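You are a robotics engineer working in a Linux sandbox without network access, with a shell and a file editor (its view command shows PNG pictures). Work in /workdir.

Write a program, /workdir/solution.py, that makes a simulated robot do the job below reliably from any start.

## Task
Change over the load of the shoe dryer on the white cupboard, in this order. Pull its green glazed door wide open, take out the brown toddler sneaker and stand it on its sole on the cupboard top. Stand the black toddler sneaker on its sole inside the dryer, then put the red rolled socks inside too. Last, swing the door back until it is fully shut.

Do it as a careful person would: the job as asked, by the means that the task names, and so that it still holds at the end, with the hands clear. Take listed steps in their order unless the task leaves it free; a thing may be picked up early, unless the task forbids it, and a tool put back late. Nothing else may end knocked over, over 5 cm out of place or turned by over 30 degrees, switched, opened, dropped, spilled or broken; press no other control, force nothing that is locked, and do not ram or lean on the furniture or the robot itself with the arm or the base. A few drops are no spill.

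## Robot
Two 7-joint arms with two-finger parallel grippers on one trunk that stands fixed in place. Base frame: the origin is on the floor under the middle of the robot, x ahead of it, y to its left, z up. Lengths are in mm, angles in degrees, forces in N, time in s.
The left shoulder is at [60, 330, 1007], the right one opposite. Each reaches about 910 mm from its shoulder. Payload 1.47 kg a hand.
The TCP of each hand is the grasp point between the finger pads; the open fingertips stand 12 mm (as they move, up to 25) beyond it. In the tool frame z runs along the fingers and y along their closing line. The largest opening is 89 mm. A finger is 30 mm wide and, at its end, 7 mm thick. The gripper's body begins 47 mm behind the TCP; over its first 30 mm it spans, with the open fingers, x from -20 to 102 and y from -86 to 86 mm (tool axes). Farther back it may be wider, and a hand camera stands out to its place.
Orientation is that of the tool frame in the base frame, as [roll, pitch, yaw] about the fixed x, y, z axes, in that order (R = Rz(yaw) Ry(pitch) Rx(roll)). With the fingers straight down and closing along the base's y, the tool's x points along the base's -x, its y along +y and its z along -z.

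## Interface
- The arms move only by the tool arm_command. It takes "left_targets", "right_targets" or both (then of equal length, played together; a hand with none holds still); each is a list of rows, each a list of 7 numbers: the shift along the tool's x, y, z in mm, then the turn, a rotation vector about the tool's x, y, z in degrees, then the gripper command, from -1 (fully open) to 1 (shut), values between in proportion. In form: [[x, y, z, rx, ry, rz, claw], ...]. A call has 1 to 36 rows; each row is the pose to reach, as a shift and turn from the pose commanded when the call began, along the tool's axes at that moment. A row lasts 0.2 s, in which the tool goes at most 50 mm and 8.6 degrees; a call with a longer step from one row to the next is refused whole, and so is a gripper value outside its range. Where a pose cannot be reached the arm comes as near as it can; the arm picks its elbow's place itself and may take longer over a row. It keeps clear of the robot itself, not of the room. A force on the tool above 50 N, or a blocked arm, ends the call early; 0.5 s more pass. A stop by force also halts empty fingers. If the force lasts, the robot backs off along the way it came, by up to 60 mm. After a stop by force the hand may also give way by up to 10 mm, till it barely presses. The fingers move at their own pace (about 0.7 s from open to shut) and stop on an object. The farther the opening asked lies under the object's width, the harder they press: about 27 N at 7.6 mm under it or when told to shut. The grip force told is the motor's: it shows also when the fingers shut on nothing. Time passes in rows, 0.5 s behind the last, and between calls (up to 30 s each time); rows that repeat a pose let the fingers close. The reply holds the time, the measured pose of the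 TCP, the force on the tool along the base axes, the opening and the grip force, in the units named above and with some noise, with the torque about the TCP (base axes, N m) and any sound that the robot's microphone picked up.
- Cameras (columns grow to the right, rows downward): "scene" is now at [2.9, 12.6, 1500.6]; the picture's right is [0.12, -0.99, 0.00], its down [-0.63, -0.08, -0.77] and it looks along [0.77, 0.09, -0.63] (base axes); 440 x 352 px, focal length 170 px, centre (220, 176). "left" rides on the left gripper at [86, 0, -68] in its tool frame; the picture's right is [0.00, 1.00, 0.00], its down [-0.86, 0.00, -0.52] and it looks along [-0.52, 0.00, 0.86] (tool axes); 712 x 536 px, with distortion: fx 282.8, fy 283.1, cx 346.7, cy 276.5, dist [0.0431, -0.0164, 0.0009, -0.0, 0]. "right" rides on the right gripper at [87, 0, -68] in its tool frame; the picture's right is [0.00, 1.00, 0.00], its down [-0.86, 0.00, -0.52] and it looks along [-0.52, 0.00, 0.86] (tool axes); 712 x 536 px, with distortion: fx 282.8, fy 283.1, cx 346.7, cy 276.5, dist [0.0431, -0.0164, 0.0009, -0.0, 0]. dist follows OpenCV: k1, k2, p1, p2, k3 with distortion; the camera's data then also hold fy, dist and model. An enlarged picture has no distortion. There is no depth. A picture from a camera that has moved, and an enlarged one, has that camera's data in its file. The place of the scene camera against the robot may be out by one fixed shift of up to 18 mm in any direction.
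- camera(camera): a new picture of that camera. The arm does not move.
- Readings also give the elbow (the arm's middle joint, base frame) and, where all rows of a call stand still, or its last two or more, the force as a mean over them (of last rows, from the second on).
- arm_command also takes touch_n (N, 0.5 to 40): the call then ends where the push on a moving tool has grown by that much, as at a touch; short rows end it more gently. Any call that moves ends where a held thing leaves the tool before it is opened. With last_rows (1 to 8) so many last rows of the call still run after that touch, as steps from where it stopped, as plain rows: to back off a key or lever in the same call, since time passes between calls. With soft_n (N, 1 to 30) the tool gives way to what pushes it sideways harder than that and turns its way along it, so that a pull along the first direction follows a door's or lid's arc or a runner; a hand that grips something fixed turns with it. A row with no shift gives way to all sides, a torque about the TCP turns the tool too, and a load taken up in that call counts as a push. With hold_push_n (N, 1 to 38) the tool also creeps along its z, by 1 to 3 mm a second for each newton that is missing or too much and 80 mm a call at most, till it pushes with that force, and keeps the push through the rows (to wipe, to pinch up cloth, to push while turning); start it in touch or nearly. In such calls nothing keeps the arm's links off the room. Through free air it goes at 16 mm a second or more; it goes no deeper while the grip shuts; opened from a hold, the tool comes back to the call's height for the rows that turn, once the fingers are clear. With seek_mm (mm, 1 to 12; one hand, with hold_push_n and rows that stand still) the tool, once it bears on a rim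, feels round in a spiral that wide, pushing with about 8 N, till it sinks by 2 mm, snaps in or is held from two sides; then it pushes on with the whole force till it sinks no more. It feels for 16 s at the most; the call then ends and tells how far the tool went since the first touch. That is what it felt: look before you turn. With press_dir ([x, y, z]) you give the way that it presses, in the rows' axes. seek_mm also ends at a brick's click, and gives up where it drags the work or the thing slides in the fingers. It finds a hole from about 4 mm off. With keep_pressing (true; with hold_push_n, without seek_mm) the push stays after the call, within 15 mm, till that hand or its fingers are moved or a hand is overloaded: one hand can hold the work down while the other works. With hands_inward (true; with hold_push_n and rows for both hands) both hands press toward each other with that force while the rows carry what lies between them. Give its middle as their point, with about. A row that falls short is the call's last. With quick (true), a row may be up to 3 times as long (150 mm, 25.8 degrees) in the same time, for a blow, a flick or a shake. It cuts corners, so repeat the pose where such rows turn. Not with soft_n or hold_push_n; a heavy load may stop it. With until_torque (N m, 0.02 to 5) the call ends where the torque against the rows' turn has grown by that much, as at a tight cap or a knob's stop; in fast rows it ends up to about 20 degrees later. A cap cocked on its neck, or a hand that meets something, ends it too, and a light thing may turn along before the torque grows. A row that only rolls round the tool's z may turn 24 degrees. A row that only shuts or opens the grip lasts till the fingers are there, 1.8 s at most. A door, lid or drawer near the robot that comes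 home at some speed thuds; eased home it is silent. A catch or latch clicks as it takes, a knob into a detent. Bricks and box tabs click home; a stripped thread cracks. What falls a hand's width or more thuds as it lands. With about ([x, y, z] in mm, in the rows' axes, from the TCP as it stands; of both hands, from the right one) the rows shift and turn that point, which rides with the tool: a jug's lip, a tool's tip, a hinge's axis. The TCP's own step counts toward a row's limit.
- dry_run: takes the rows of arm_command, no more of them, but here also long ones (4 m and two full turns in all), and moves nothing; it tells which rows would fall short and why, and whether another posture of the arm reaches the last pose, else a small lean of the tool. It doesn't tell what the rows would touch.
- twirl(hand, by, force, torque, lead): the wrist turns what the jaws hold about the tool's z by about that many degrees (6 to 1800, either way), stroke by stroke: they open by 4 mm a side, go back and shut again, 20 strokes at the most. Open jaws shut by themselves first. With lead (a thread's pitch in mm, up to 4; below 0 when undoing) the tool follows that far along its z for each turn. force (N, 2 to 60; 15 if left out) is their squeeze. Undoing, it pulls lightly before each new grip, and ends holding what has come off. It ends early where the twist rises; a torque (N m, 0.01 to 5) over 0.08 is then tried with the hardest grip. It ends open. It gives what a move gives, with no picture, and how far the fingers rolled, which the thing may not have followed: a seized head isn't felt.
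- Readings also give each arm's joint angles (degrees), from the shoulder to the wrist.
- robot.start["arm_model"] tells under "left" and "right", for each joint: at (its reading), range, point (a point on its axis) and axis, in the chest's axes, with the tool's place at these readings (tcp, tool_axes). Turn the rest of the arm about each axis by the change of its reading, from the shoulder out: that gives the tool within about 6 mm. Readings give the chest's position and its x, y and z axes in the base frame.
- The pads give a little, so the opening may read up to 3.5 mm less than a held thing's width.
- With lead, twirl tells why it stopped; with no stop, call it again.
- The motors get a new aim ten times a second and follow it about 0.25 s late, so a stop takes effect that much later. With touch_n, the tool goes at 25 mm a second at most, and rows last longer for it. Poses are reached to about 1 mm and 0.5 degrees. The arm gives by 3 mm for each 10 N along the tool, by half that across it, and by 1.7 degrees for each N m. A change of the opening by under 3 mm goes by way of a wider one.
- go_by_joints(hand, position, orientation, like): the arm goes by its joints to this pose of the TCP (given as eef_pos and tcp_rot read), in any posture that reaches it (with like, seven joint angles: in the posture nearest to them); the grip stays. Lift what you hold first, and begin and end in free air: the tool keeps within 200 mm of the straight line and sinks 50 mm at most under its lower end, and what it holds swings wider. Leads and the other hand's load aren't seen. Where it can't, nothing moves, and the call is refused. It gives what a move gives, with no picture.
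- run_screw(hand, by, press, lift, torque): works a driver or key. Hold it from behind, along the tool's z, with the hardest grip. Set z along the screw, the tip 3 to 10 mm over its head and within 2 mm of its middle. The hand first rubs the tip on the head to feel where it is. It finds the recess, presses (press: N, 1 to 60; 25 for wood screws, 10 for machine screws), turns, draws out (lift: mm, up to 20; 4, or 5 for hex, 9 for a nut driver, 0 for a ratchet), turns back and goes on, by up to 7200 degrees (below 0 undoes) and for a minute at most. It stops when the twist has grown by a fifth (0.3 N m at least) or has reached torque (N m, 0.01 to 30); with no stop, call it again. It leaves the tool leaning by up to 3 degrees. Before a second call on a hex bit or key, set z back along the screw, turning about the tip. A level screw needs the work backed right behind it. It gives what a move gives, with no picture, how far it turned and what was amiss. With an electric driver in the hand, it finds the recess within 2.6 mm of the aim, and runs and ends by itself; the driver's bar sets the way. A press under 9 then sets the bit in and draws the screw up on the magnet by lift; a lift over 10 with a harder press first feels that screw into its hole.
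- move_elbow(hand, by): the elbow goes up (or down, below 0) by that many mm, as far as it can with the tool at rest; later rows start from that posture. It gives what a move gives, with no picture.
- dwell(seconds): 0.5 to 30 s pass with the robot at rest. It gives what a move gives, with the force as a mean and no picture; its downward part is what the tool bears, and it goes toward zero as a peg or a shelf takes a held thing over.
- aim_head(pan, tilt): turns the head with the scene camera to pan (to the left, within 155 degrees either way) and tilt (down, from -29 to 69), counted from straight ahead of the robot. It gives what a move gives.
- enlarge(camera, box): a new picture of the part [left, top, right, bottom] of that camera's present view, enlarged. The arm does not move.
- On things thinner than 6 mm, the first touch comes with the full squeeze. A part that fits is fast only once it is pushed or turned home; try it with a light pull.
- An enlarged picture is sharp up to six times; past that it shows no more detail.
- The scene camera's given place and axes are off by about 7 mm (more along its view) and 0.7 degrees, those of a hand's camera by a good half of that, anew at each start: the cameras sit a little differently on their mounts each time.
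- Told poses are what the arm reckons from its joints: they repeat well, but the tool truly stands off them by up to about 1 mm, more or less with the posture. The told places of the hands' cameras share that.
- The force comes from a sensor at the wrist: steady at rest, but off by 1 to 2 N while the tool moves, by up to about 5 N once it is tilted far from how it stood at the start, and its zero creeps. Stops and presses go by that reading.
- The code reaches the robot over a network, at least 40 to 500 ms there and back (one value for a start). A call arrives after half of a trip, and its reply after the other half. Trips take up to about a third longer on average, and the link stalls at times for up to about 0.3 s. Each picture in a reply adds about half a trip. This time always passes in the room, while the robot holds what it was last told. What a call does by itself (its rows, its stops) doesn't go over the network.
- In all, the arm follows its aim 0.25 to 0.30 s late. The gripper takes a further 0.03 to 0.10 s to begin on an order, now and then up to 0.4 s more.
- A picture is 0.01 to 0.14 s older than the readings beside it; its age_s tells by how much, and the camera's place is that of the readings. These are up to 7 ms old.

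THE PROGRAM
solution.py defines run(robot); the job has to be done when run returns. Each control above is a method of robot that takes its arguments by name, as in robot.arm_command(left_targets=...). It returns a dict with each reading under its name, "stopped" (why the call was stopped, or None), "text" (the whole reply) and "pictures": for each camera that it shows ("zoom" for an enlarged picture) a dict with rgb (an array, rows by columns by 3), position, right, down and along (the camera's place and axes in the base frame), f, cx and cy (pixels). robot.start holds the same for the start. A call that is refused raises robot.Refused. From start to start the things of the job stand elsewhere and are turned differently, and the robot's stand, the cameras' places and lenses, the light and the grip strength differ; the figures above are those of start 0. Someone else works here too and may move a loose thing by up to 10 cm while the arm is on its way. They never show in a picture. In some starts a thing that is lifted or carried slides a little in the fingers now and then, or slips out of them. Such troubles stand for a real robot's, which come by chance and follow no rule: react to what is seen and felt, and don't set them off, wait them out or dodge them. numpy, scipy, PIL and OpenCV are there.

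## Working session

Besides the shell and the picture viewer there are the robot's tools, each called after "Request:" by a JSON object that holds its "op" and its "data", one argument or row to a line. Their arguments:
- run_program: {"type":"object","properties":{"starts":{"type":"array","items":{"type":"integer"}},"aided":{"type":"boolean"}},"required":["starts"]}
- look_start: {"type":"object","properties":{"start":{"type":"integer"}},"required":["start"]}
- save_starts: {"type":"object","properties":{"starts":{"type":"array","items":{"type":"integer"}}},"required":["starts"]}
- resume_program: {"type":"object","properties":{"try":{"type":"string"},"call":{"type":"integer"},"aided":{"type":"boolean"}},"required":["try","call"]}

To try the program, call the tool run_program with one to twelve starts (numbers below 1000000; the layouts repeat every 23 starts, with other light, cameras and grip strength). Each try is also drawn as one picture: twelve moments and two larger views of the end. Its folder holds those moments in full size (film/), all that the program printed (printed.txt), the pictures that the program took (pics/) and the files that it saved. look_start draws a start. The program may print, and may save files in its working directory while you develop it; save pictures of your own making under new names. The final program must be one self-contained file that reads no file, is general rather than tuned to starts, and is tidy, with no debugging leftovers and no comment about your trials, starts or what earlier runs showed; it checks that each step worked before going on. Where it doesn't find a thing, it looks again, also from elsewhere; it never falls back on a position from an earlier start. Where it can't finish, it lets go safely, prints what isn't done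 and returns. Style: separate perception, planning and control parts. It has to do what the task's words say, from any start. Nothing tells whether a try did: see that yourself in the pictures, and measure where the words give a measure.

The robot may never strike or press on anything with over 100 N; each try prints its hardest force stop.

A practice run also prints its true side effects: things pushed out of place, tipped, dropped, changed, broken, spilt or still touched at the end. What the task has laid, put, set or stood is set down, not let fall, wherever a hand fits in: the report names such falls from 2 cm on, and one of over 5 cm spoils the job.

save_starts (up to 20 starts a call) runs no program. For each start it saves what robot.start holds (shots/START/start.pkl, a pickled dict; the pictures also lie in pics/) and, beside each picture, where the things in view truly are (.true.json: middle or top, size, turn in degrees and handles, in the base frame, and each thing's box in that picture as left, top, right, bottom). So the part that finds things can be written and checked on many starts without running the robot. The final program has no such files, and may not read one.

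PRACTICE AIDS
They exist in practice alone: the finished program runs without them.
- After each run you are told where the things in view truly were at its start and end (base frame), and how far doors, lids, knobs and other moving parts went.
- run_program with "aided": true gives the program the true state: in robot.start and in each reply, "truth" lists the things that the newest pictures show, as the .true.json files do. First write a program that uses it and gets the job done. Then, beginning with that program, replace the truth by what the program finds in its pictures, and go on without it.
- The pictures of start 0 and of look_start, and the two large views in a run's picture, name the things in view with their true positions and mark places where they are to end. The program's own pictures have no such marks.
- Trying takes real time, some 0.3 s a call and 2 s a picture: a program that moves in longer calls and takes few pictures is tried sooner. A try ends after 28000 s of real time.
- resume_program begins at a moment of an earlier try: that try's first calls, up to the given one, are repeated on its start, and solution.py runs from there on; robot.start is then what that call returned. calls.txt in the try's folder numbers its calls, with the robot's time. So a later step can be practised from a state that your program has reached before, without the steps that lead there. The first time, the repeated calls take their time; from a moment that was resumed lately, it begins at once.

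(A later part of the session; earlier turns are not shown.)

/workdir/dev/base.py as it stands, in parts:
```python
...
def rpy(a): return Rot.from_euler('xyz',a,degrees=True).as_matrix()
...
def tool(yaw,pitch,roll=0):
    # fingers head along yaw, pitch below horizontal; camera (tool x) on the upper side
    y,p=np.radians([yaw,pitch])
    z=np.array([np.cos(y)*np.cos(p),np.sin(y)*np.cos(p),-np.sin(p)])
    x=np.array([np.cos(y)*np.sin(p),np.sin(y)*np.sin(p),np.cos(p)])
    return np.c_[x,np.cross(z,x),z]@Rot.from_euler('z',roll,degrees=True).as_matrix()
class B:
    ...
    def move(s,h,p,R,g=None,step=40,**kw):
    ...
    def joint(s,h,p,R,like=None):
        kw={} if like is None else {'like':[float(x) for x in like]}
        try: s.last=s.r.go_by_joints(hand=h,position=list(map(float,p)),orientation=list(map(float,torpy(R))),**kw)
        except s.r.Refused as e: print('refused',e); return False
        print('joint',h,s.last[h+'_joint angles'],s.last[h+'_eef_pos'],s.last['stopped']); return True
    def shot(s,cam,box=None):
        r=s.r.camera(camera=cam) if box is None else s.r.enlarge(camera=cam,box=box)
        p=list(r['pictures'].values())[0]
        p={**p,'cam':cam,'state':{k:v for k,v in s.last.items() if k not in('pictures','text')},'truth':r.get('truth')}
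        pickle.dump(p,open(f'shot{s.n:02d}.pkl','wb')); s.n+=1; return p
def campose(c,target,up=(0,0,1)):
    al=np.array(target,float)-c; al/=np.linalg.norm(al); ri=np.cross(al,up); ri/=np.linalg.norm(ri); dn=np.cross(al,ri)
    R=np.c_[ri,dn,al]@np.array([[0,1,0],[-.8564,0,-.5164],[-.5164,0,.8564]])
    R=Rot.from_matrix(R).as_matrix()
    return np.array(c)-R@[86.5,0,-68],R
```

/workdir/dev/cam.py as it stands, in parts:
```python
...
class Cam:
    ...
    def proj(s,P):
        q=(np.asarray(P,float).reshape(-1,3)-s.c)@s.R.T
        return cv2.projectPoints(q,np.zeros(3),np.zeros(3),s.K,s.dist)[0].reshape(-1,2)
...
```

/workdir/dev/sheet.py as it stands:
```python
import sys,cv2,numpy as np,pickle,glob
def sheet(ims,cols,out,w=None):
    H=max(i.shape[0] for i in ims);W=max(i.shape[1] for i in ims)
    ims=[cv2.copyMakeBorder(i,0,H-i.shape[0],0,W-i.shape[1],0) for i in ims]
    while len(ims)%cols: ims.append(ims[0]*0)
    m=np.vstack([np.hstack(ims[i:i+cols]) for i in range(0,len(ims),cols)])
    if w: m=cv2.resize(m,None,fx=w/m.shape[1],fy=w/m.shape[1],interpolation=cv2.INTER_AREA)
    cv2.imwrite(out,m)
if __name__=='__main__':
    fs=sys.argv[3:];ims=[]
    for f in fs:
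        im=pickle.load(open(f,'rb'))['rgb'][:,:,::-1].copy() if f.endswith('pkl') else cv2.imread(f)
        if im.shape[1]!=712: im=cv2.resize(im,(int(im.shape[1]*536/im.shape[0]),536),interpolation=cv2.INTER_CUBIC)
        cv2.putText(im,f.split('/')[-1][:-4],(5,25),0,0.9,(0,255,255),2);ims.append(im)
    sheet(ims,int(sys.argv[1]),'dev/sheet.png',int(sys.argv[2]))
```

View /workdir/dev/sheet.png

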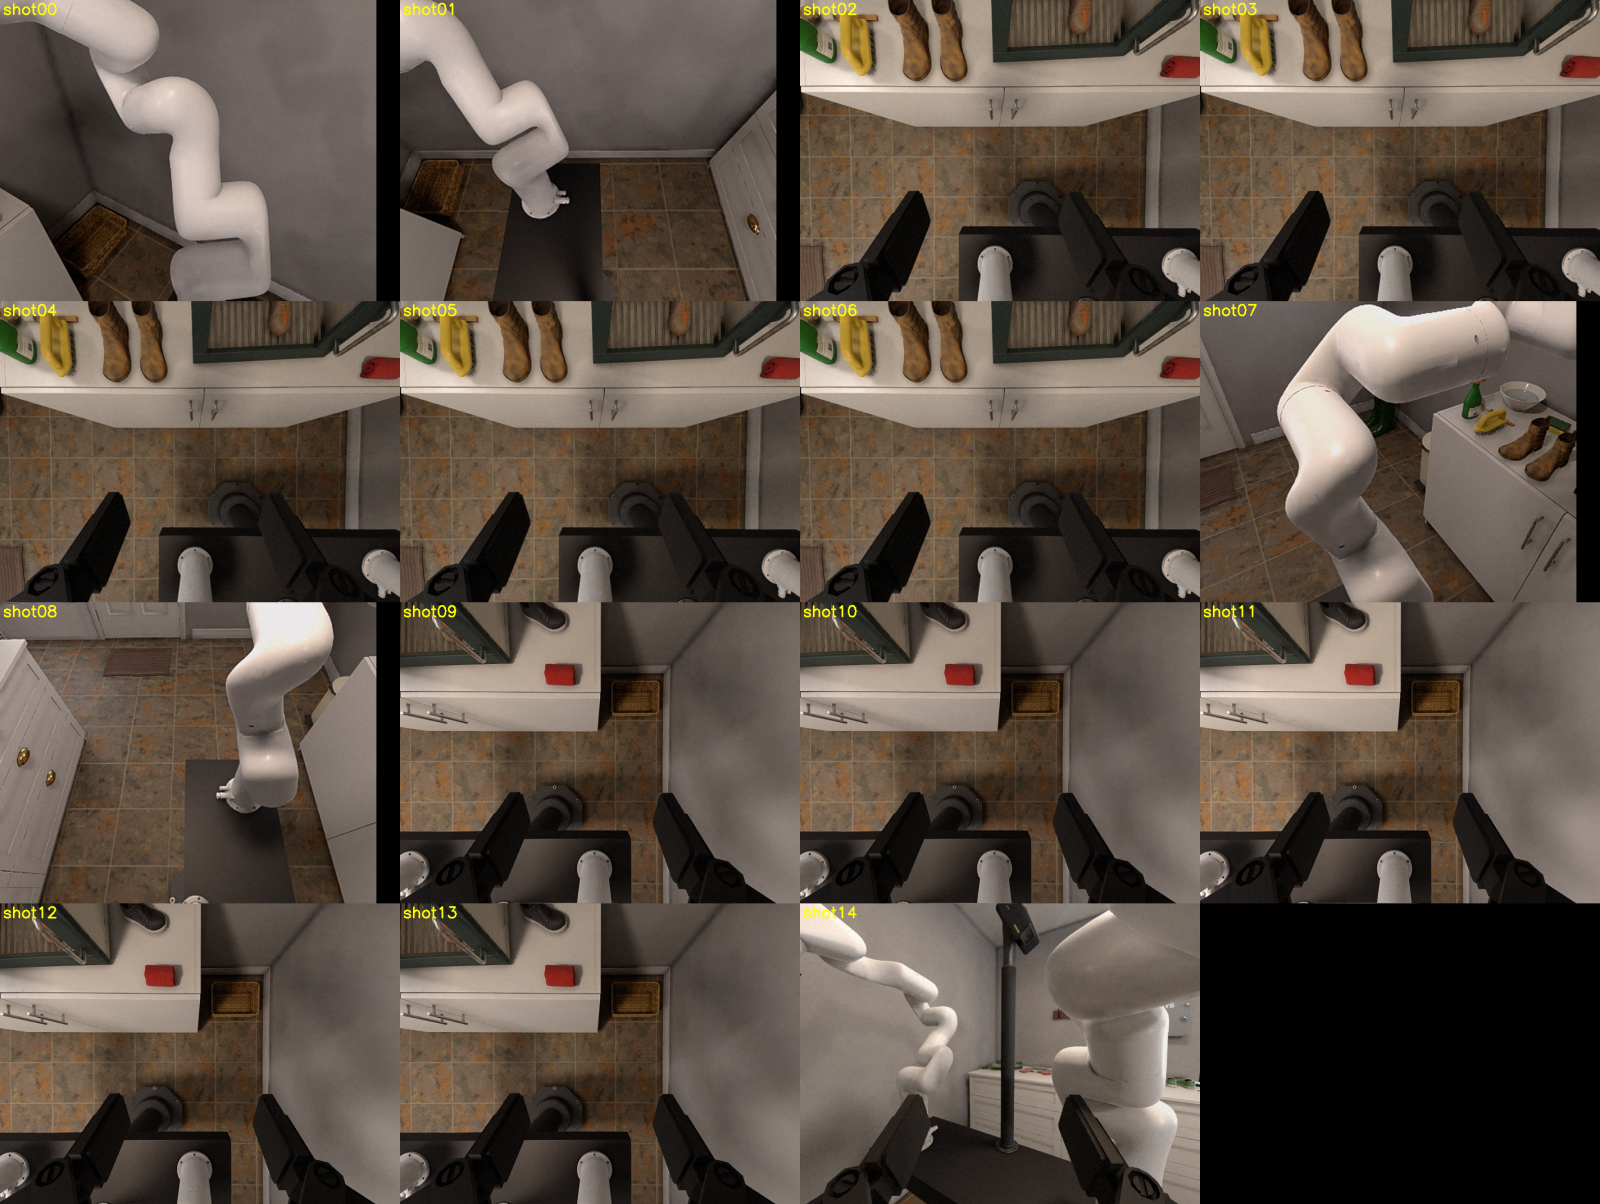

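```bash
cd /workdir; cat > dev/ak.py <<'E'
import numpy as np
def _rot(axis,a):
    a=np.asarray(a,float);c,s=np.cos(a),np.sin(a);R=np.zeros(a.shape+(3,3))
    i,j={0:(1,2),1:(2,0),2:(0,1)}[axis]
    R[...,axis,axis]=1;R[...,i,i]=c;R[...,j,j]=c;R[...,i,j]=-s;R[...,j,i]=s;return R
OFF=np.array([[0,0,0],[0,0,0],[0,0,293],[52.5,0,0],[-77.5,0,342.5],[0,0,0],[-76,0,97],[0,0,149.8]],float)
QLO=np.radians([-175,-116,-175,-3,-175,-95,-175]);QHI=np.radians([175,118,175,181,175,178,175])
def frames(h,q):
    s=1 if h=='right' else -1
    R=np.eye(3);p=np.array([60,-330*s,1007.]);out=[]
    for j in range(7):
        p=p+R@OFF[j];R=R@(_rot(2,s*q[j]) if j%2==0 else _rot(1,q[j]));out.append((p,R))
    out.append((p+R@OFF[7],R@np.diag([-1.,-1,1])));return out
def ik(h,t,R,q7=np.radians(np.arange(-165,166,7.5))):
    M=np.diag([1,1 if h=='right' else -1,1.]);t=M@t;R=M@R@M
    R6=(R@np.diag([-1.,-1,1]))@_rot(2,-q7)
    d=t-149.8*R[:,2]-R6@OFF[6]-[60,-330,1007]
    e=OFF[2]+OFF[3];f=OFF[4];c=((d*d).sum(1)-e@e-f@f)/(2*np.linalg.norm(e)*np.linalg.norm(f))
    q4=np.arctan2(e[0],e[2])-np.arctan2(f[0],f[2])+np.arccos(np.clip(c,-1,1))
    d4=_rot(1,-q4)@e+f;d6=np.einsum('nji,nj->ni',R6,d);s5=-d6[:,1]/d4[:,0];ok=(abs(c)<1)&(abs(s5)<1)
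    out=[]
    for q5 in(np.arcsin(np.clip(s5,-1,1)),np.pi-np.arcsin(np.clip(s5,-1,1))):
        q6=np.arctan2(d4[:,0]*np.cos(q5),d4[:,2])-np.arctan2(d6[:,0],d6[:,2])
        R3=R6@_rot(1,-q6)@_rot(2,-q5)@_rot(1,-q4)
        for g in(1,-1):
            q=np.c_[np.arctan2(g*R3[:,1,2],g*R3[:,0,2]),g*np.arccos(np.clip(R3[:,2,2],-1,1)),np.arctan2(g*R3[:,2,1],-g*R3[:,2,0]),q4,q5,q6,q7]
            out.append(((q+np.pi)%(2*np.pi)-np.pi)[ok])
    q=np.vstack(out);return q[((q>QLO+.1)&(q<QHI-.1)).all(1)]
def hops(b,h,q1,step=30):
    from base import torpy
    q0=np.array(b.last[h+'_joint angles']);n=int(np.ceil(abs(q1-q0).max()/step))
    for i in range(1,n+1):
        q=q0+(q1-q0)*i/n;p,R=frames(h,np.radians(q))[-1]
        if not b.joint(h,p,R,q): return False
        print('   wanted',np.round(q,1))
    return True
def best(h,p,R,ref=(15,-30,-10,110,0,60,0)):
    q=np.degrees(ik(h,np.array(p,float),R));return q[np.argmin((((q-ref)*[1,1,1,.3,1,.5,.7])**2).sum(1))]
E
cat > dev/t3.py <<'E'
from ak import *
from base import *
np.set_printoptions(precision=1,suppress=True,linewidth=170)
for h in('left','right'):
    q=np.radians([20,-30,10,110,-20,50,30]);p,R=frames(h,q)[-1];Q=ik(h,p,R);print(len(Q),max(np.linalg.norm(frames(h,x)[-1][0]-p)+np.abs(frames(h,x)[-1][1]-R).max() for x in Q))
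for h,o,s in(('right','left',1),('left','right',-1)):
    for c,t in(([330,130*s,1230.],[300,-330*s,1200]),([480,-20*s,1300.],[500,-330*s,1300])):
        p,R=campose(np.array(c),t);print(p,best(o,p,R))
E
python3 dev/t3.py
```

```text
42 1.8124101394631965e-12
42 1.8124101394631965e-12
[ 323.5   30.1 1184.4] [  27.8  -24.7  -13.1  157.1  113.9   96.8 -135. ]
[ 486.6 -122.7 1261. ] [ 32.2  35.3  -3.6  89.  -44.6 -85.4  45. ]
[ 323.5  -30.1 1184.4] [  27.8  -24.7  -13.1  157.1  113.9   96.8 -135. ]
[ 486.6  122.7 1261. ] [ 32.2  35.3  -3.6  89.  -44.6 -85.4  45. ]
```

```bash
cd /workdir; cat >> dev/ak.py <<'E'
def view(h,c,t,ref=(15,-30,-10,110,0,60,0)):
    from base import campose
    al=np.array(t,float)-c;al/=np.linalg.norm(al);a=np.cross(al,[.1,.2,1]);a/=np.linalg.norm(a);bb=np.cross(al,a);res=[]
    for w in np.radians(np.arange(0,360,30)):
        p,R=campose(np.array(c,float),t,np.cos(w)*a+np.sin(w)*bb)
        if len(ik(h,p,R)):
            q=best(h,p,R,ref);res.append(((((q-ref)*[1,1,1,.3,1,.5,.7])**2).sum(),tuple(q)))
    return np.array(min(res)[1])
E
cat > dev/mk.sh <<'E'
cd /workdir; (cat dev/base.py; sed '/from base import/d' dev/ak.py; cat $1) > solution.py
E
cat > dev/e3.py <<'E'
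def run(robot):
    b=B(robot);home=np.array([0,-40,0,115,0,60,0.])
    b.move('left',[330,400,1250],rpy([180,0,180]))
    b.move('right',[330,-300,1250],rpy([180,0,180]))
    hops(b,'left',home);hops(b,'right',home)
    for h,o,s in(('right','left',1),('left','right',-1)):
        hops(b,o,home)
        hops(b,h,np.array([0,-20,0,110,0,20,0.]))
        b.last=robot.aim_head(pan=-50*s,tilt=30); b.shot('scene',[80,64,360,288])
        b.last=robot.aim_head(pan=-80*s,tilt=55); b.shot('scene',[130,104,310,248])
        hops(b,o,view(o,[400,130*s,1250.],[250,-330*s,1150]));b.shot(o)
        hops(b,o,view(o,[480,-20*s,1350.],[480,-330*s,1350]));b.shot(o)
        hops(b,h,np.array([0,-20,0,110,0,20,90.]),45); b.shot(o)
        b.last=robot.arm_command(**{h+'_targets':[[0,0,0,0,0,0,1]]}); b.shot(o)
        b.last=robot.arm_command(**{h+'_targets':[[0,0,0,0,0,0,-1]]})
        hops(b,h,np.array([0,-20,0,110,90,20,0.]),45); b.shot(o)
        hops(b,o,home);hops(b,h,home)
E
sh dev/mk.sh dev/e3.py; cd dev; python3 -c "
from ak import *
for c,t in (([400,130,1250.],[250,-330,1150]),([480,-20,1350.],[480,-330,1350])):
    q=view('left',c,t);print(q.round(),frames('left',np.radians(q))[-1][0],frames('left',np.radians(q))[4][0])"
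```

```text
[ 36. -44.  -6. 134.  52.  52.  45.] [ 336.05860595   40.46008353 1249.4071375 ] [ 221.975664    256.89444849 1332.03575253]
[ 23. -11.  21.  97.  48.  28.  75.] [ 448.36409125 -122.89917376 1372.74157686] [ 288.35786903   78.29358505 1397.35301027]
```

Request:
{"op": "run_program", "data": {
  "starts": [21],
  "aided": true
}}

```text
start 21: the program ran to its end; ended at 83 s after 70 calls; force stops 0; side effects: none; picture: runs/007_start21/film.png
truly, at the start (base frame, mm): shoe dryer door middle [756.0, 127.0, 953.0], turned to 0.0 degrees (shut 0.0, open 110.0); right toddler suede sneaker middle [868.0, 91.0, 869.0], turned -178.0 degrees; right toddler mesh sneaker middle [902.0, -174.0, 835.0], turned -110.0 degrees; shoe dryer top [926.0, 144.0, 836.0], turned 92.0 degrees; rolled socks middle [717.0, -226.0, 830.0], turned -92.0 degrees
truly, at the end (base frame, mm): shoe dryer door middle [756.0, 127.0, 953.0], turned to 0.0 degrees (shut 0.0, open 110.0); right toddler suede sneaker middle [868.0, 91.0, 869.0], turned -178.0 degrees; shoe-care cupboard top top [905.0, 300.0, 800.0], turned -90.0 degrees; right toddler mesh sneaker middle [902.0, -174.0, 835.0], turned -110.0 degrees; rolled socks middle [717.0, -226.0, 830.0], turned -92.0 degrees
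truly, parts that move: shoe dryer door turns from 0 (shut) to 110 (open) degrees: 0 at the start, 0 to 0 on the way, 0 at the end
.000e+00  1.138e+02  2.250e+01  5.000e+01
  0.000e+00]
joint right [-0.1, -40.3, 0.0, 115.4, 0.1, 59.6, -0.1] [450.3, -330.4, 1308.0] None
   wanted [  0. -40.   0. 115.   0.  60.   0.]
joint right [-0.2, -40.0, 0.1, 115.0, 0.1, 60.0, -0.1] [451.1, -330.1, 1307.7] None
   wanted [  0. -40.   0. 115.   0.  60.   0.]
joint left [0.0, -29.9, 0.0, 112.3, 0.0, 40.2, 0.1] [537.9, 329.7, 1340.1] None
   wanted [  0.  -30.    0.  112.4   0.   40.    0. ]
joint left [0.1, -20.0, -0.1, 110.0, 0.1, 20.1, 0.0] [609.7, 329.8, 1364.7] None
   wanted [  0. -20.   0. 110.   0.  20.   0.]
joint right [16.6, -40.7, -2.3, 122.3, 25.0, 58.7, 26.0] [420.4, -166.3, 1266.4] None
   wanted [ 17.2 -40.7  -2.7 122.4  24.8  58.5  26.2]
joint right [34.6, -41.3, -5.5, 129.7, 49.2, 56.9, 52.9] [338.4, -38.2, 1252.6] None
   wanted [ 34.5 -41.4  -5.5 129.8  49.4  57.1  52.5]
joint right [28.6, -25.9, 7.7, 113.4, 48.5, 42.9, 63.9] [402.8, 40.7, 1315.0] None
   wanted [ 28.9 -26.    7.5 113.5  48.4  42.7  64. ]
joint right [27.2, -10.5, 17.2, 97.3, 45.6, 28.2, 76.3] [447.4, 123.8, 1372.5] None
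   wanted [ 23.2 -10.7  20.6  97.4  47.7  28.4  75. ]
joint left [-0.9, -20.0, 0.8, 109.8, 0.9, 20.3, 44.6] [609.2, 330.0, 1365.5] None
   wanted [  0. -20.  -0. 110.   0.  20.  45.]
joint left [-1.2, -20.1, 1.1, 109.9, 0.7, 20.3, 89.6] [609.0, 329.7, 1365.3] None
   wanted [  0. -20.   0. 110.   0.  20.  90.]
joint left [-0.6, -20.1, 0.5, 109.9, 45.1, 20.3, 44.9] [608.7, 320.3, 1369.7] None
   wanted [ -0.6 -20.    0.6 110.   45.4  20.2  44.8]
joint left [0.7, -20.1, -0.7, 110.0, 89.3, 20.0, 0.5] [609.3, 317.3, 1378.6] None
   wanted [  0. -20.   0. 110.  90.  20.   0.]
joint right [17.2, -20.4, 12.1, 103.3, 31.2, 38.8, 49.9] [487.8, -11.5, 1360.0] None
   wanted [ 18.2 -20.3  11.4 103.3  30.5  38.7  50.7]
joint right [9.0, -30.3, 5.8, 109.3, 15.7, 49.0, 25.2] [493.5, -166.6, 1337.0] None
   wanted [  9.1 -30.2   5.7 109.1  15.3  49.3  25.4]
joint right [0.5, -40.0, -0.4, 114.9, 0.0, 60.1, 0.0] [451.0, -330.2, 1308.3] None
   wanted [  0. -40.   0. 115.   0.  60.   0.]
joint left [0.9, -26.9, -0.6, 111.9, 59.4, 32.9, 0.3] [558.9, 267.5, 1385.5] None
   wanted [  0.5 -26.7  -0.4 111.7  59.6  33.3   0.3]
joint left [0.8, -33.4, -0.6, 113.5, 29.7, 46.3, -0.2] [507.3, 266.9, 1346.3] None
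   wanted [ 3.000e-01 -3.330e+01 -2.000e-01  1.133e+02  2.980e+01  4.660e+01
  1.000e-01]
joint left [0.0, -40.2, 0.0, 115.3, 0.2, 59.5, 0.1] [451.1, 330.0, 1308.0] None
   wanted [ -0. -40.   0. 115.  -0.  60.  -0.]
```

```bash
cd /workdir; cat > dev/ov.py <<'E'
import sys,pickle,glob
from cam import *
from ak import *
from sheet import sheet
# link index (frame after joint j; 7 tool): capsules
def caps(w):
    a=0.85*(1-w/88.9);fy=35+35.465*np.cos(a)-42.039*np.sin(a);fz=59.1+35.465*np.sin(a)+42.039*np.cos(a)-150
    C=[(0,(0,0,-250),(0,0,0),50),(1,(0,0,0),(0,0,0),50),(1,(0,0,120),(0,0,250),48),(2,(0,0,-60),(52,0,0),48),
       (3,(0,0,0),(-77,0,70),46),(3,(-77,0,70),(-77,0,200),44),(4,(0,0,-130),(0,0,0),42),(5,(0,0,0),(-76,0,0),40),(5,(-76,0,0),(-76,0,90),42),
       (7,(0,-15,-130),(0,15,-130),38),(7,(0,-20,-85),(0,20,-85),30),(7,(86,0,-72),(86,0,-72),16)]
    for s in(1,-1): C+=[(7,(0,s*fy,fz),(0,s*fy,fz),9),(7,(0,s*(fy-22),fz+57),(0,s*(fy-22),fz+57),4)]
    return C
def draw(f,arms,C=caps,scale=1):
    p=pickle.load(open(f,'rb'));c=Cam(p);im=cv2.resize(p['rgb'][:,:,::-1],None,fx=scale,fy=scale,interpolation=cv2.INTER_CUBIC)
    for h in arms:
        F=frames(h,np.radians(p['state'][h+'_joint angles']))
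        m=np.zeros(im.shape[:2],np.uint8)
        u=np.random.default_rng(0).normal(size=(300,3));u/=np.linalg.norm(u,axis=1)[:,None]
        for cap in (C(p['state'][h+'_grip_width'])):
            j,a,b,r=cap[:4]
            o,R=F[j];P=np.r_[o+R@a+r*u,o+R@b+r*u];q=(P-c.c)@c.R.T
            if (q[:,2]<20).any() or (np.hypot(q[:,0],q[:,1])/q[:,2]).max()>1.8: continue
            cv2.polylines(im,[cv2.convexHull(((c.proj(P)+.5)*scale-.5).round().astype(np.int32))],True,[(255,0,0),(0,160,0),(0,0,255),(255,0,255)][j%4],1)
        for j in(1,3,4,5,6):
            o,R=F[j]
            if ((o-c.c)@c.R[2])>80:
                x=(c.proj([o,o+100*R[:,1]])*scale).astype(int);cv2.arrowedLine(im,tuple(x[0]),tuple(x[1]),(0,255,255),1)
    return im
if __name__=='__main__':
    d='runs/007_start21/'
    k=int(sys.argv[1]);h=['right','left'][k]
    ims=[draw(d+f'shot{7*k+i:02d}.pkl',[h],scale=1.5 if i<2 else 1) for i in(0,1,2,3,4,6)]
    sheet(ims,3,'dev/sheet.png',1900)
E
python3 dev/ov.py 0; cp dev/sheet.png dev/sheet0.png; python3 dev/ov.py 1
```

```text
(no output)
```

View /workdir/dev/sheet0.png

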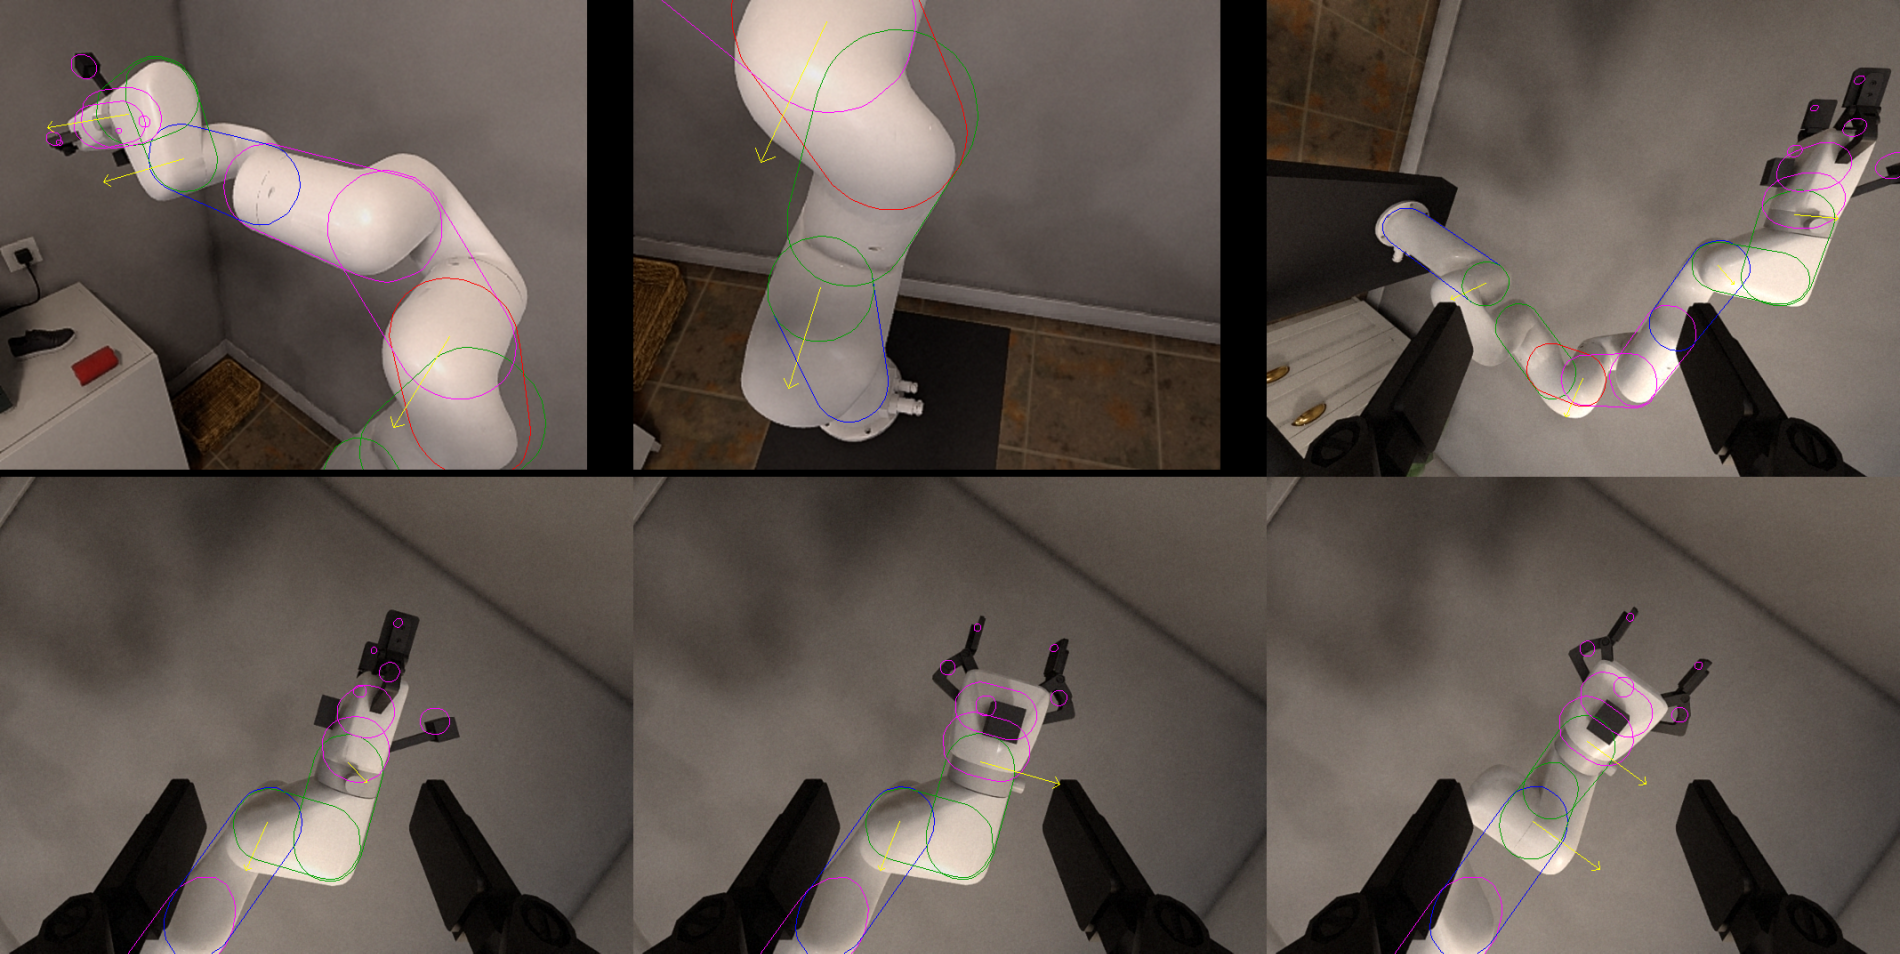

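View /workdir/dev/sheet.png

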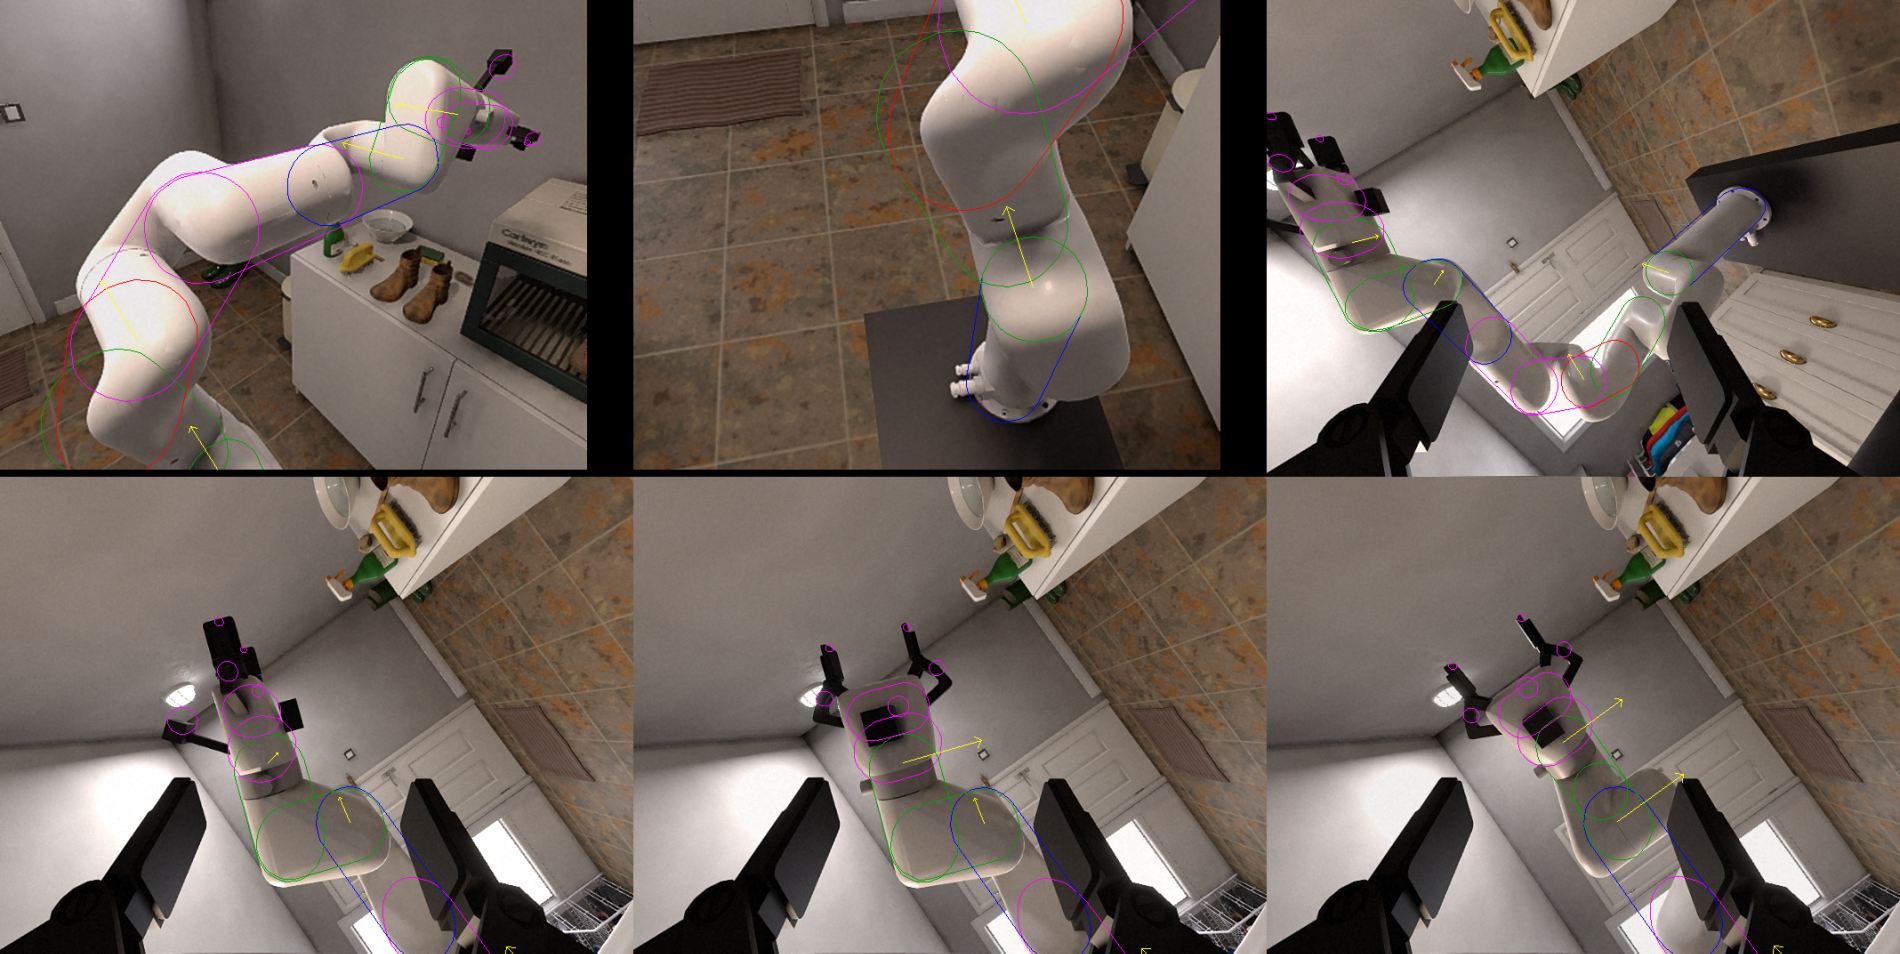

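```bash
cd /workdir; cat > dev/rect.py <<'E'
import sys,pickle
from cam import *
from ak import *
from sheet import sheet
def rect(c,o,a,b,ra,rb,k=2,step=20,gain=1.6):
    A,B=np.meshgrid(np.arange(ra[0],ra[1],1/k),np.arange(rb[1],rb[0],-1/k))
    px=c.proj(o+A.reshape(-1,1)*a+B.reshape(-1,1)*b).reshape(*A.shape,2).astype(np.float32)
    im=cv2.remap(c.rgb[:,:,::-1],px[...,0],px[...,1],cv2.INTER_CUBIC)
    im=(255*(im/255.)**(1/gain)).astype(np.uint8).copy();ov=im.copy()
    for x in range(ra[0]//step*step,ra[1],step):
        X=int((x-ra[0])*k);cv2.line(ov,(X,0),(X,9999),(0,255,255) if x else (0,0,255),1)
        if x%(2*step)==0: cv2.putText(im,str(x),(X+2,12),0,.4,(0,255,0),1);cv2.putText(ov,str(x),(X+2,12),0,.4,(0,255,0),1)
    for y in range(rb[0]//step*step,rb[1],step):
        Y=int((rb[1]-y)*k);cv2.line(ov,(0,Y),(9999,Y),(0,255,255) if y else (0,0,255),1)
        if y%(2*step)==0: cv2.putText(im,str(y),(2,Y-2),0,.4,(0,255,0),1);cv2.putText(ov,str(y),(2,Y-2),0,.4,(0,255,0),1)
    return cv2.addWeighted(im,.7,ov,.3,0)
if __name__=='__main__':
    ims=[]
    for n,j,ax,ra,rb in((3,7,0,(-130,130),(-310,40)),(4,7,1,(-110,110),(-310,40)),(5,7,1,(-110,110),(-310,40)),(6,4,1,(-130,110),(-200,150))):
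        p=pickle.load(open(f'runs/007_start21/shot{n:02d}.pkl','rb'));c=Cam(p);o,R=frames('right',np.radians(p['state']['right_joint angles']))[j]
        ims.append(rect(c,o,R[:,ax],R[:,2],ra,rb));print((c.c-o)@R)
    cv2.imwrite('dev/sheet.png',np.hstack(ims))
    for f,pts in(('01',[(118,110),(140,300),(330,300)]),):
        pass
E
python3 dev/rect.py
```

```text
[ -58.8 -310.  -115.1]
[-311.    57.2 -116.2]
[-310.1   57.6 -115.5]
[311.  -28.  128.9]
```

View /workdir/dev/sheet.png

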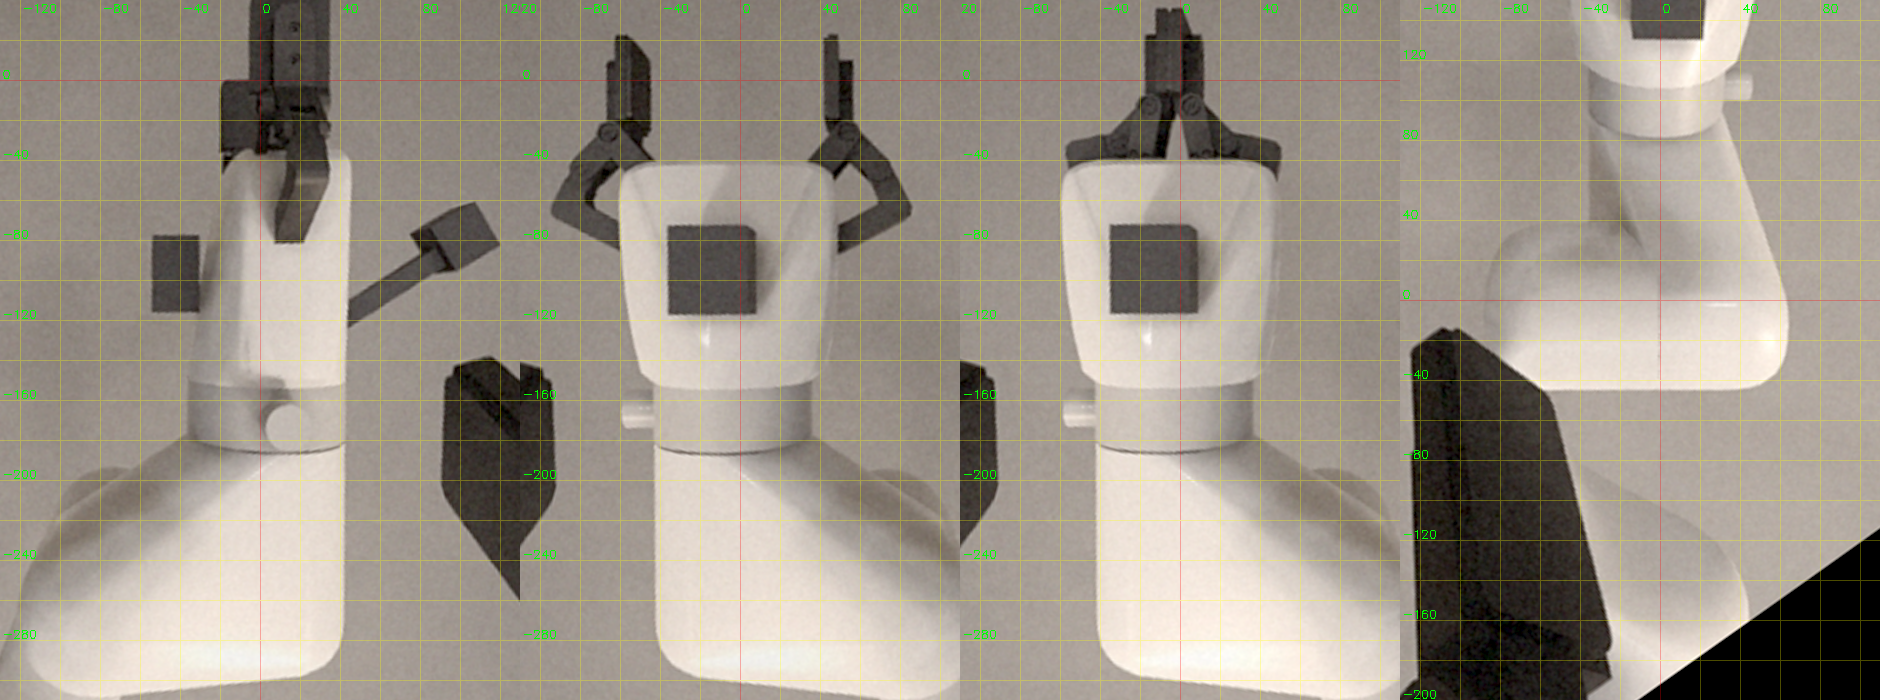

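```bash
cd /workdir; cat > dev/e4.py <<'E'
def run(robot):
    b=B(robot);home=np.array([0,-40,0,115,0,60,0.])
    b.move('left',[330,400,1250],rpy([180,0,180]))
    b.move('right',[330,-300,1250],rpy([180,0,180]))
    hops(b,'right',home)
    t=np.array([640,-330,830.])
    for c in ([640,-330,1080],[480,-330,1020],[400,-380,900],[520,-500,980],[620,-540,930],[720,-460,1030],[640,-330,1080],[500,-200,1000],[420,-180,920]):
        hops(b,'right',view('right',np.array(c,float),t),35);b.shot('right')
    b.move('right',[520,-325,1000],tool(0,60))
    c=np.array([593,-325,0]);a=np.array([np.cos(np.radians(73)),np.sin(np.radians(73)),0])
    R=tool(-17,90)
    b.move('right',c+[0,0,930],R,g=1)
    for s in(-38,-20,5,30,50):
        b.move('right',c+a*s+[0,0,905],R)
        r=b.move('right',c+a*s+[0,0,835],R,step=3,touch_n=2.5)
        print('PROBE',s,r['right_eef_pos'][2]-24.7-800,r['right_force'],r['stopped'])
        b.move('right',c+a*s+[0,0,905],R)
    print(r['text'])
E
sh dev/mk.sh dev/e4.py
```

```text
(no output)
```

Request:
{"op": "run_program", "data": {
  "starts": [2],
  "aided": true
}}

```text
start 2: the program ran to its end; ended at 70 s after 53 calls; force stops 0; side effects: none; picture: runs/008_start2/film.png
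truly, at the start (base frame, mm): shoe dryer door middle [569.0, 60.0, 953.0], turned to 0.0 degrees (shut 0.0, open 110.0); right toddler suede sneaker middle [680.0, 20.0, 869.0], turned -180.0 degrees; shoe-care cupboard top top [755.0, 250.0, 800.0], turned -90.0 degrees; right toddler mesh sneaker middle [593.0, -325.0, 835.0], turned 73.0 degrees; shoe dryer top [740.0, 70.0, 836.0], turned 90.0 degrees; rolled socks middle [725.0, -333.0, 830.0], turned -69.0 degrees; start button of the shoe dryer middle [558.0, -80.0, 1128.0], slid to -0.0 (shut 0.0, open 4.0); shoe dryer middle [756.0, 70.0, 977.0], turned 90.0 degrees
truly, at the end (base frame, mm): shoe dryer door middle [569.0, 60.0, 953.0], turned to 0.0 degrees (shut 0.0, open 110.0); right toddler suede sneaker middle [680.0, 20.0, 869.0], turned -180.0 degrees; right toddler mesh sneaker middle [610.0, -260.0, 835.0], turned 75.0 degrees; shoe dryer top [740.0, 70.0, 836.0], turned 90.0 degrees; rolled socks middle [725.0, -333.0, 830.0], turned -69.0 degrees; start button of the shoe dryer middle [558.0, -80.0, 1128.0], slid to -0.0 (shut 0.0, open 4.0); shoe dryer cord middle [958.0, -241.0, 831.0]; shoe dryer plug middle [988.0, -290.0, 960.0], turned -90.0 degrees; shoe dryer middle [756.0, 70.0, 977.0], turned 90.0 degrees
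truly, parts that move: shoe dryer door turns from 0 (shut) to 110 (open) degrees: 0 at the start, 0 to 0 on the way, 0 at the end; start button of the shoe dryer slides from 0 (shut) to 4 (open) mm: -0 at the start, -0 to -0 on the way, -0 at the end
 3.6, 108.0, -1.2, 56.5, 18.9] None [] 1.79
move right [ 602. -296.  905.] -> [602.4, -296.6, 904.8] [-179.6, 0.1, -17.1] [-0.6, 17.3, 4.4, 105.4, -1.1, 57.3, 21.4] None [] 2.16
move right [ 602. -296.  835.] -> [602.1, -296.0, 886.2] [-179.6, 0.1, -17.1] [-0.5, 18.6, 4.4, 106.9, -1.2, 54.5, 21.4] stopped in row 9 (right hand): the force on the tool changed by as much as was asked; the commanded pose now lies on the row's line, as far along as the tool got [] 4.32
PROBE 30 61.5 [-0.3, -0.1, 0.5] stopped in row 9 (right hand): the force on the tool changed by as much as was asked; the commanded pose now lies on the row's line, as far along as the tool got
move right [ 602. -296.  905.] -> [601.0, -296.5, 904.7] [179.7, 0.0, -17.1] [-0.2, 17.2, 4.3, 105.6, -1.8, 57.3, 22.0] None [] 1.55
move right [ 608. -277.  905.] -> [608.8, -277.2, 905.8] [179.7, -0.1, -16.8] [1.3, 18.7, 4.9, 103.2, -2.2, 58.2, 23.8] None [] 1.51
move right [ 608. -277.  835.] -> [607.8, -276.2, 891.4] [179.8, -0.1, -16.7] [1.3, 19.6, 4.8, 104.5, -2.2, 56.0, 23.9] stopped in row 7 (right hand): the force on the tool changed by as much as was asked; the commanded pose now lies on the row's line, as far along as the tool got [] 3.48
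PROBE 50 66.69999999999993 [0.2, 0.3, 0.4] stopped in row 7 (right hand): the force on the tool changed by as much as was asked; the commanded pose now lies on the row's line, as far along as the tool got
move right [ 608. -277.  905.] -> [607.7, -277.9, 905.3] [-179.8, 0.1, -17.2] [1.0, 18.6, 4.9, 103.5, -1.5, 58.0, 23.6] None [] 2.23
clock: 69.0
left_eef_pos: [330.1, 399.9, 1249.8]
left_tcp_rot: [-179.9, 0.0, -180.0]
left_force: [0.0, 0.1, 0.1]
left_wrist_torque: [-0.02, -0.01, 0.01]
left_grip_width: 88.8
left_finger_force: 0.1
left_joint angles: [54.8, -38.5, -32.6, 91.9, -22.7, 119.9, -163.5]
left_elbow: [-2.0, 467.0, 1264.1]
right_eef_pos: [607.8, -276.2, 891.4]
right_tcp_rot: [179.8, -0.1, -16.7]
right_force: [0.2, 0.3, 0.4]
right_wrist_torque: [0.0, 0.02, 0.01]
right_grip_width: 0.0
right_finger_force: 19.3
right_joint angles: [1.3, 19.6, 4.8, 104.5, -2.2, 56.0, 23.9]
right_elbow: [206.8, -322.0, 1265.9]
right joints allow a turn about the tool's z of: [160.0, -230.0]
chest position: [-0.3, -0.2, 1007.0]
chest axes: [[1.0, 0.0, 0.0], [0.0, 1.0, 0.0], [0.0, 0.0, 1.0]]
head pan, tilt: [6.5, 49.3]
stopped in row 7 (right hand): the force on the tool changed by as much as was asked; the commanded pose now lies on the row's line, as far along as the tool got
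```

```bash
cd /workdir; grep PROBE runs/008*/printed.txt; python3 dev/sheet.py 3 1500 runs/008*/shot*.pkl
```

```text
PROBE -38 9.699999999999932 [0.0, 0.2, 0.0] None
PROBE -20 10.599999999999909 [0.2, -0.2, 0.1] None
PROBE 5 57.19999999999993 [-0.3, 0.0, 0.6] stopped in row 10 (right hand): the force on the tool changed by as much as was asked; the commanded pose now lies on the row's line, as far along as the tool got
PROBE 30 61.5 [-0.3, -0.1, 0.5] stopped in row 9 (right hand): the force on the tool changed by as much as was asked; the commanded pose now lies on the row's line, as far along as the tool got
PROBE 50 66.69999999999993 [0.2, 0.3, 0.4] stopped in row 7 (right hand): the force on the tool changed by as much as was asked; the commanded pose now lies on the row's line, as far along as the tool got
```

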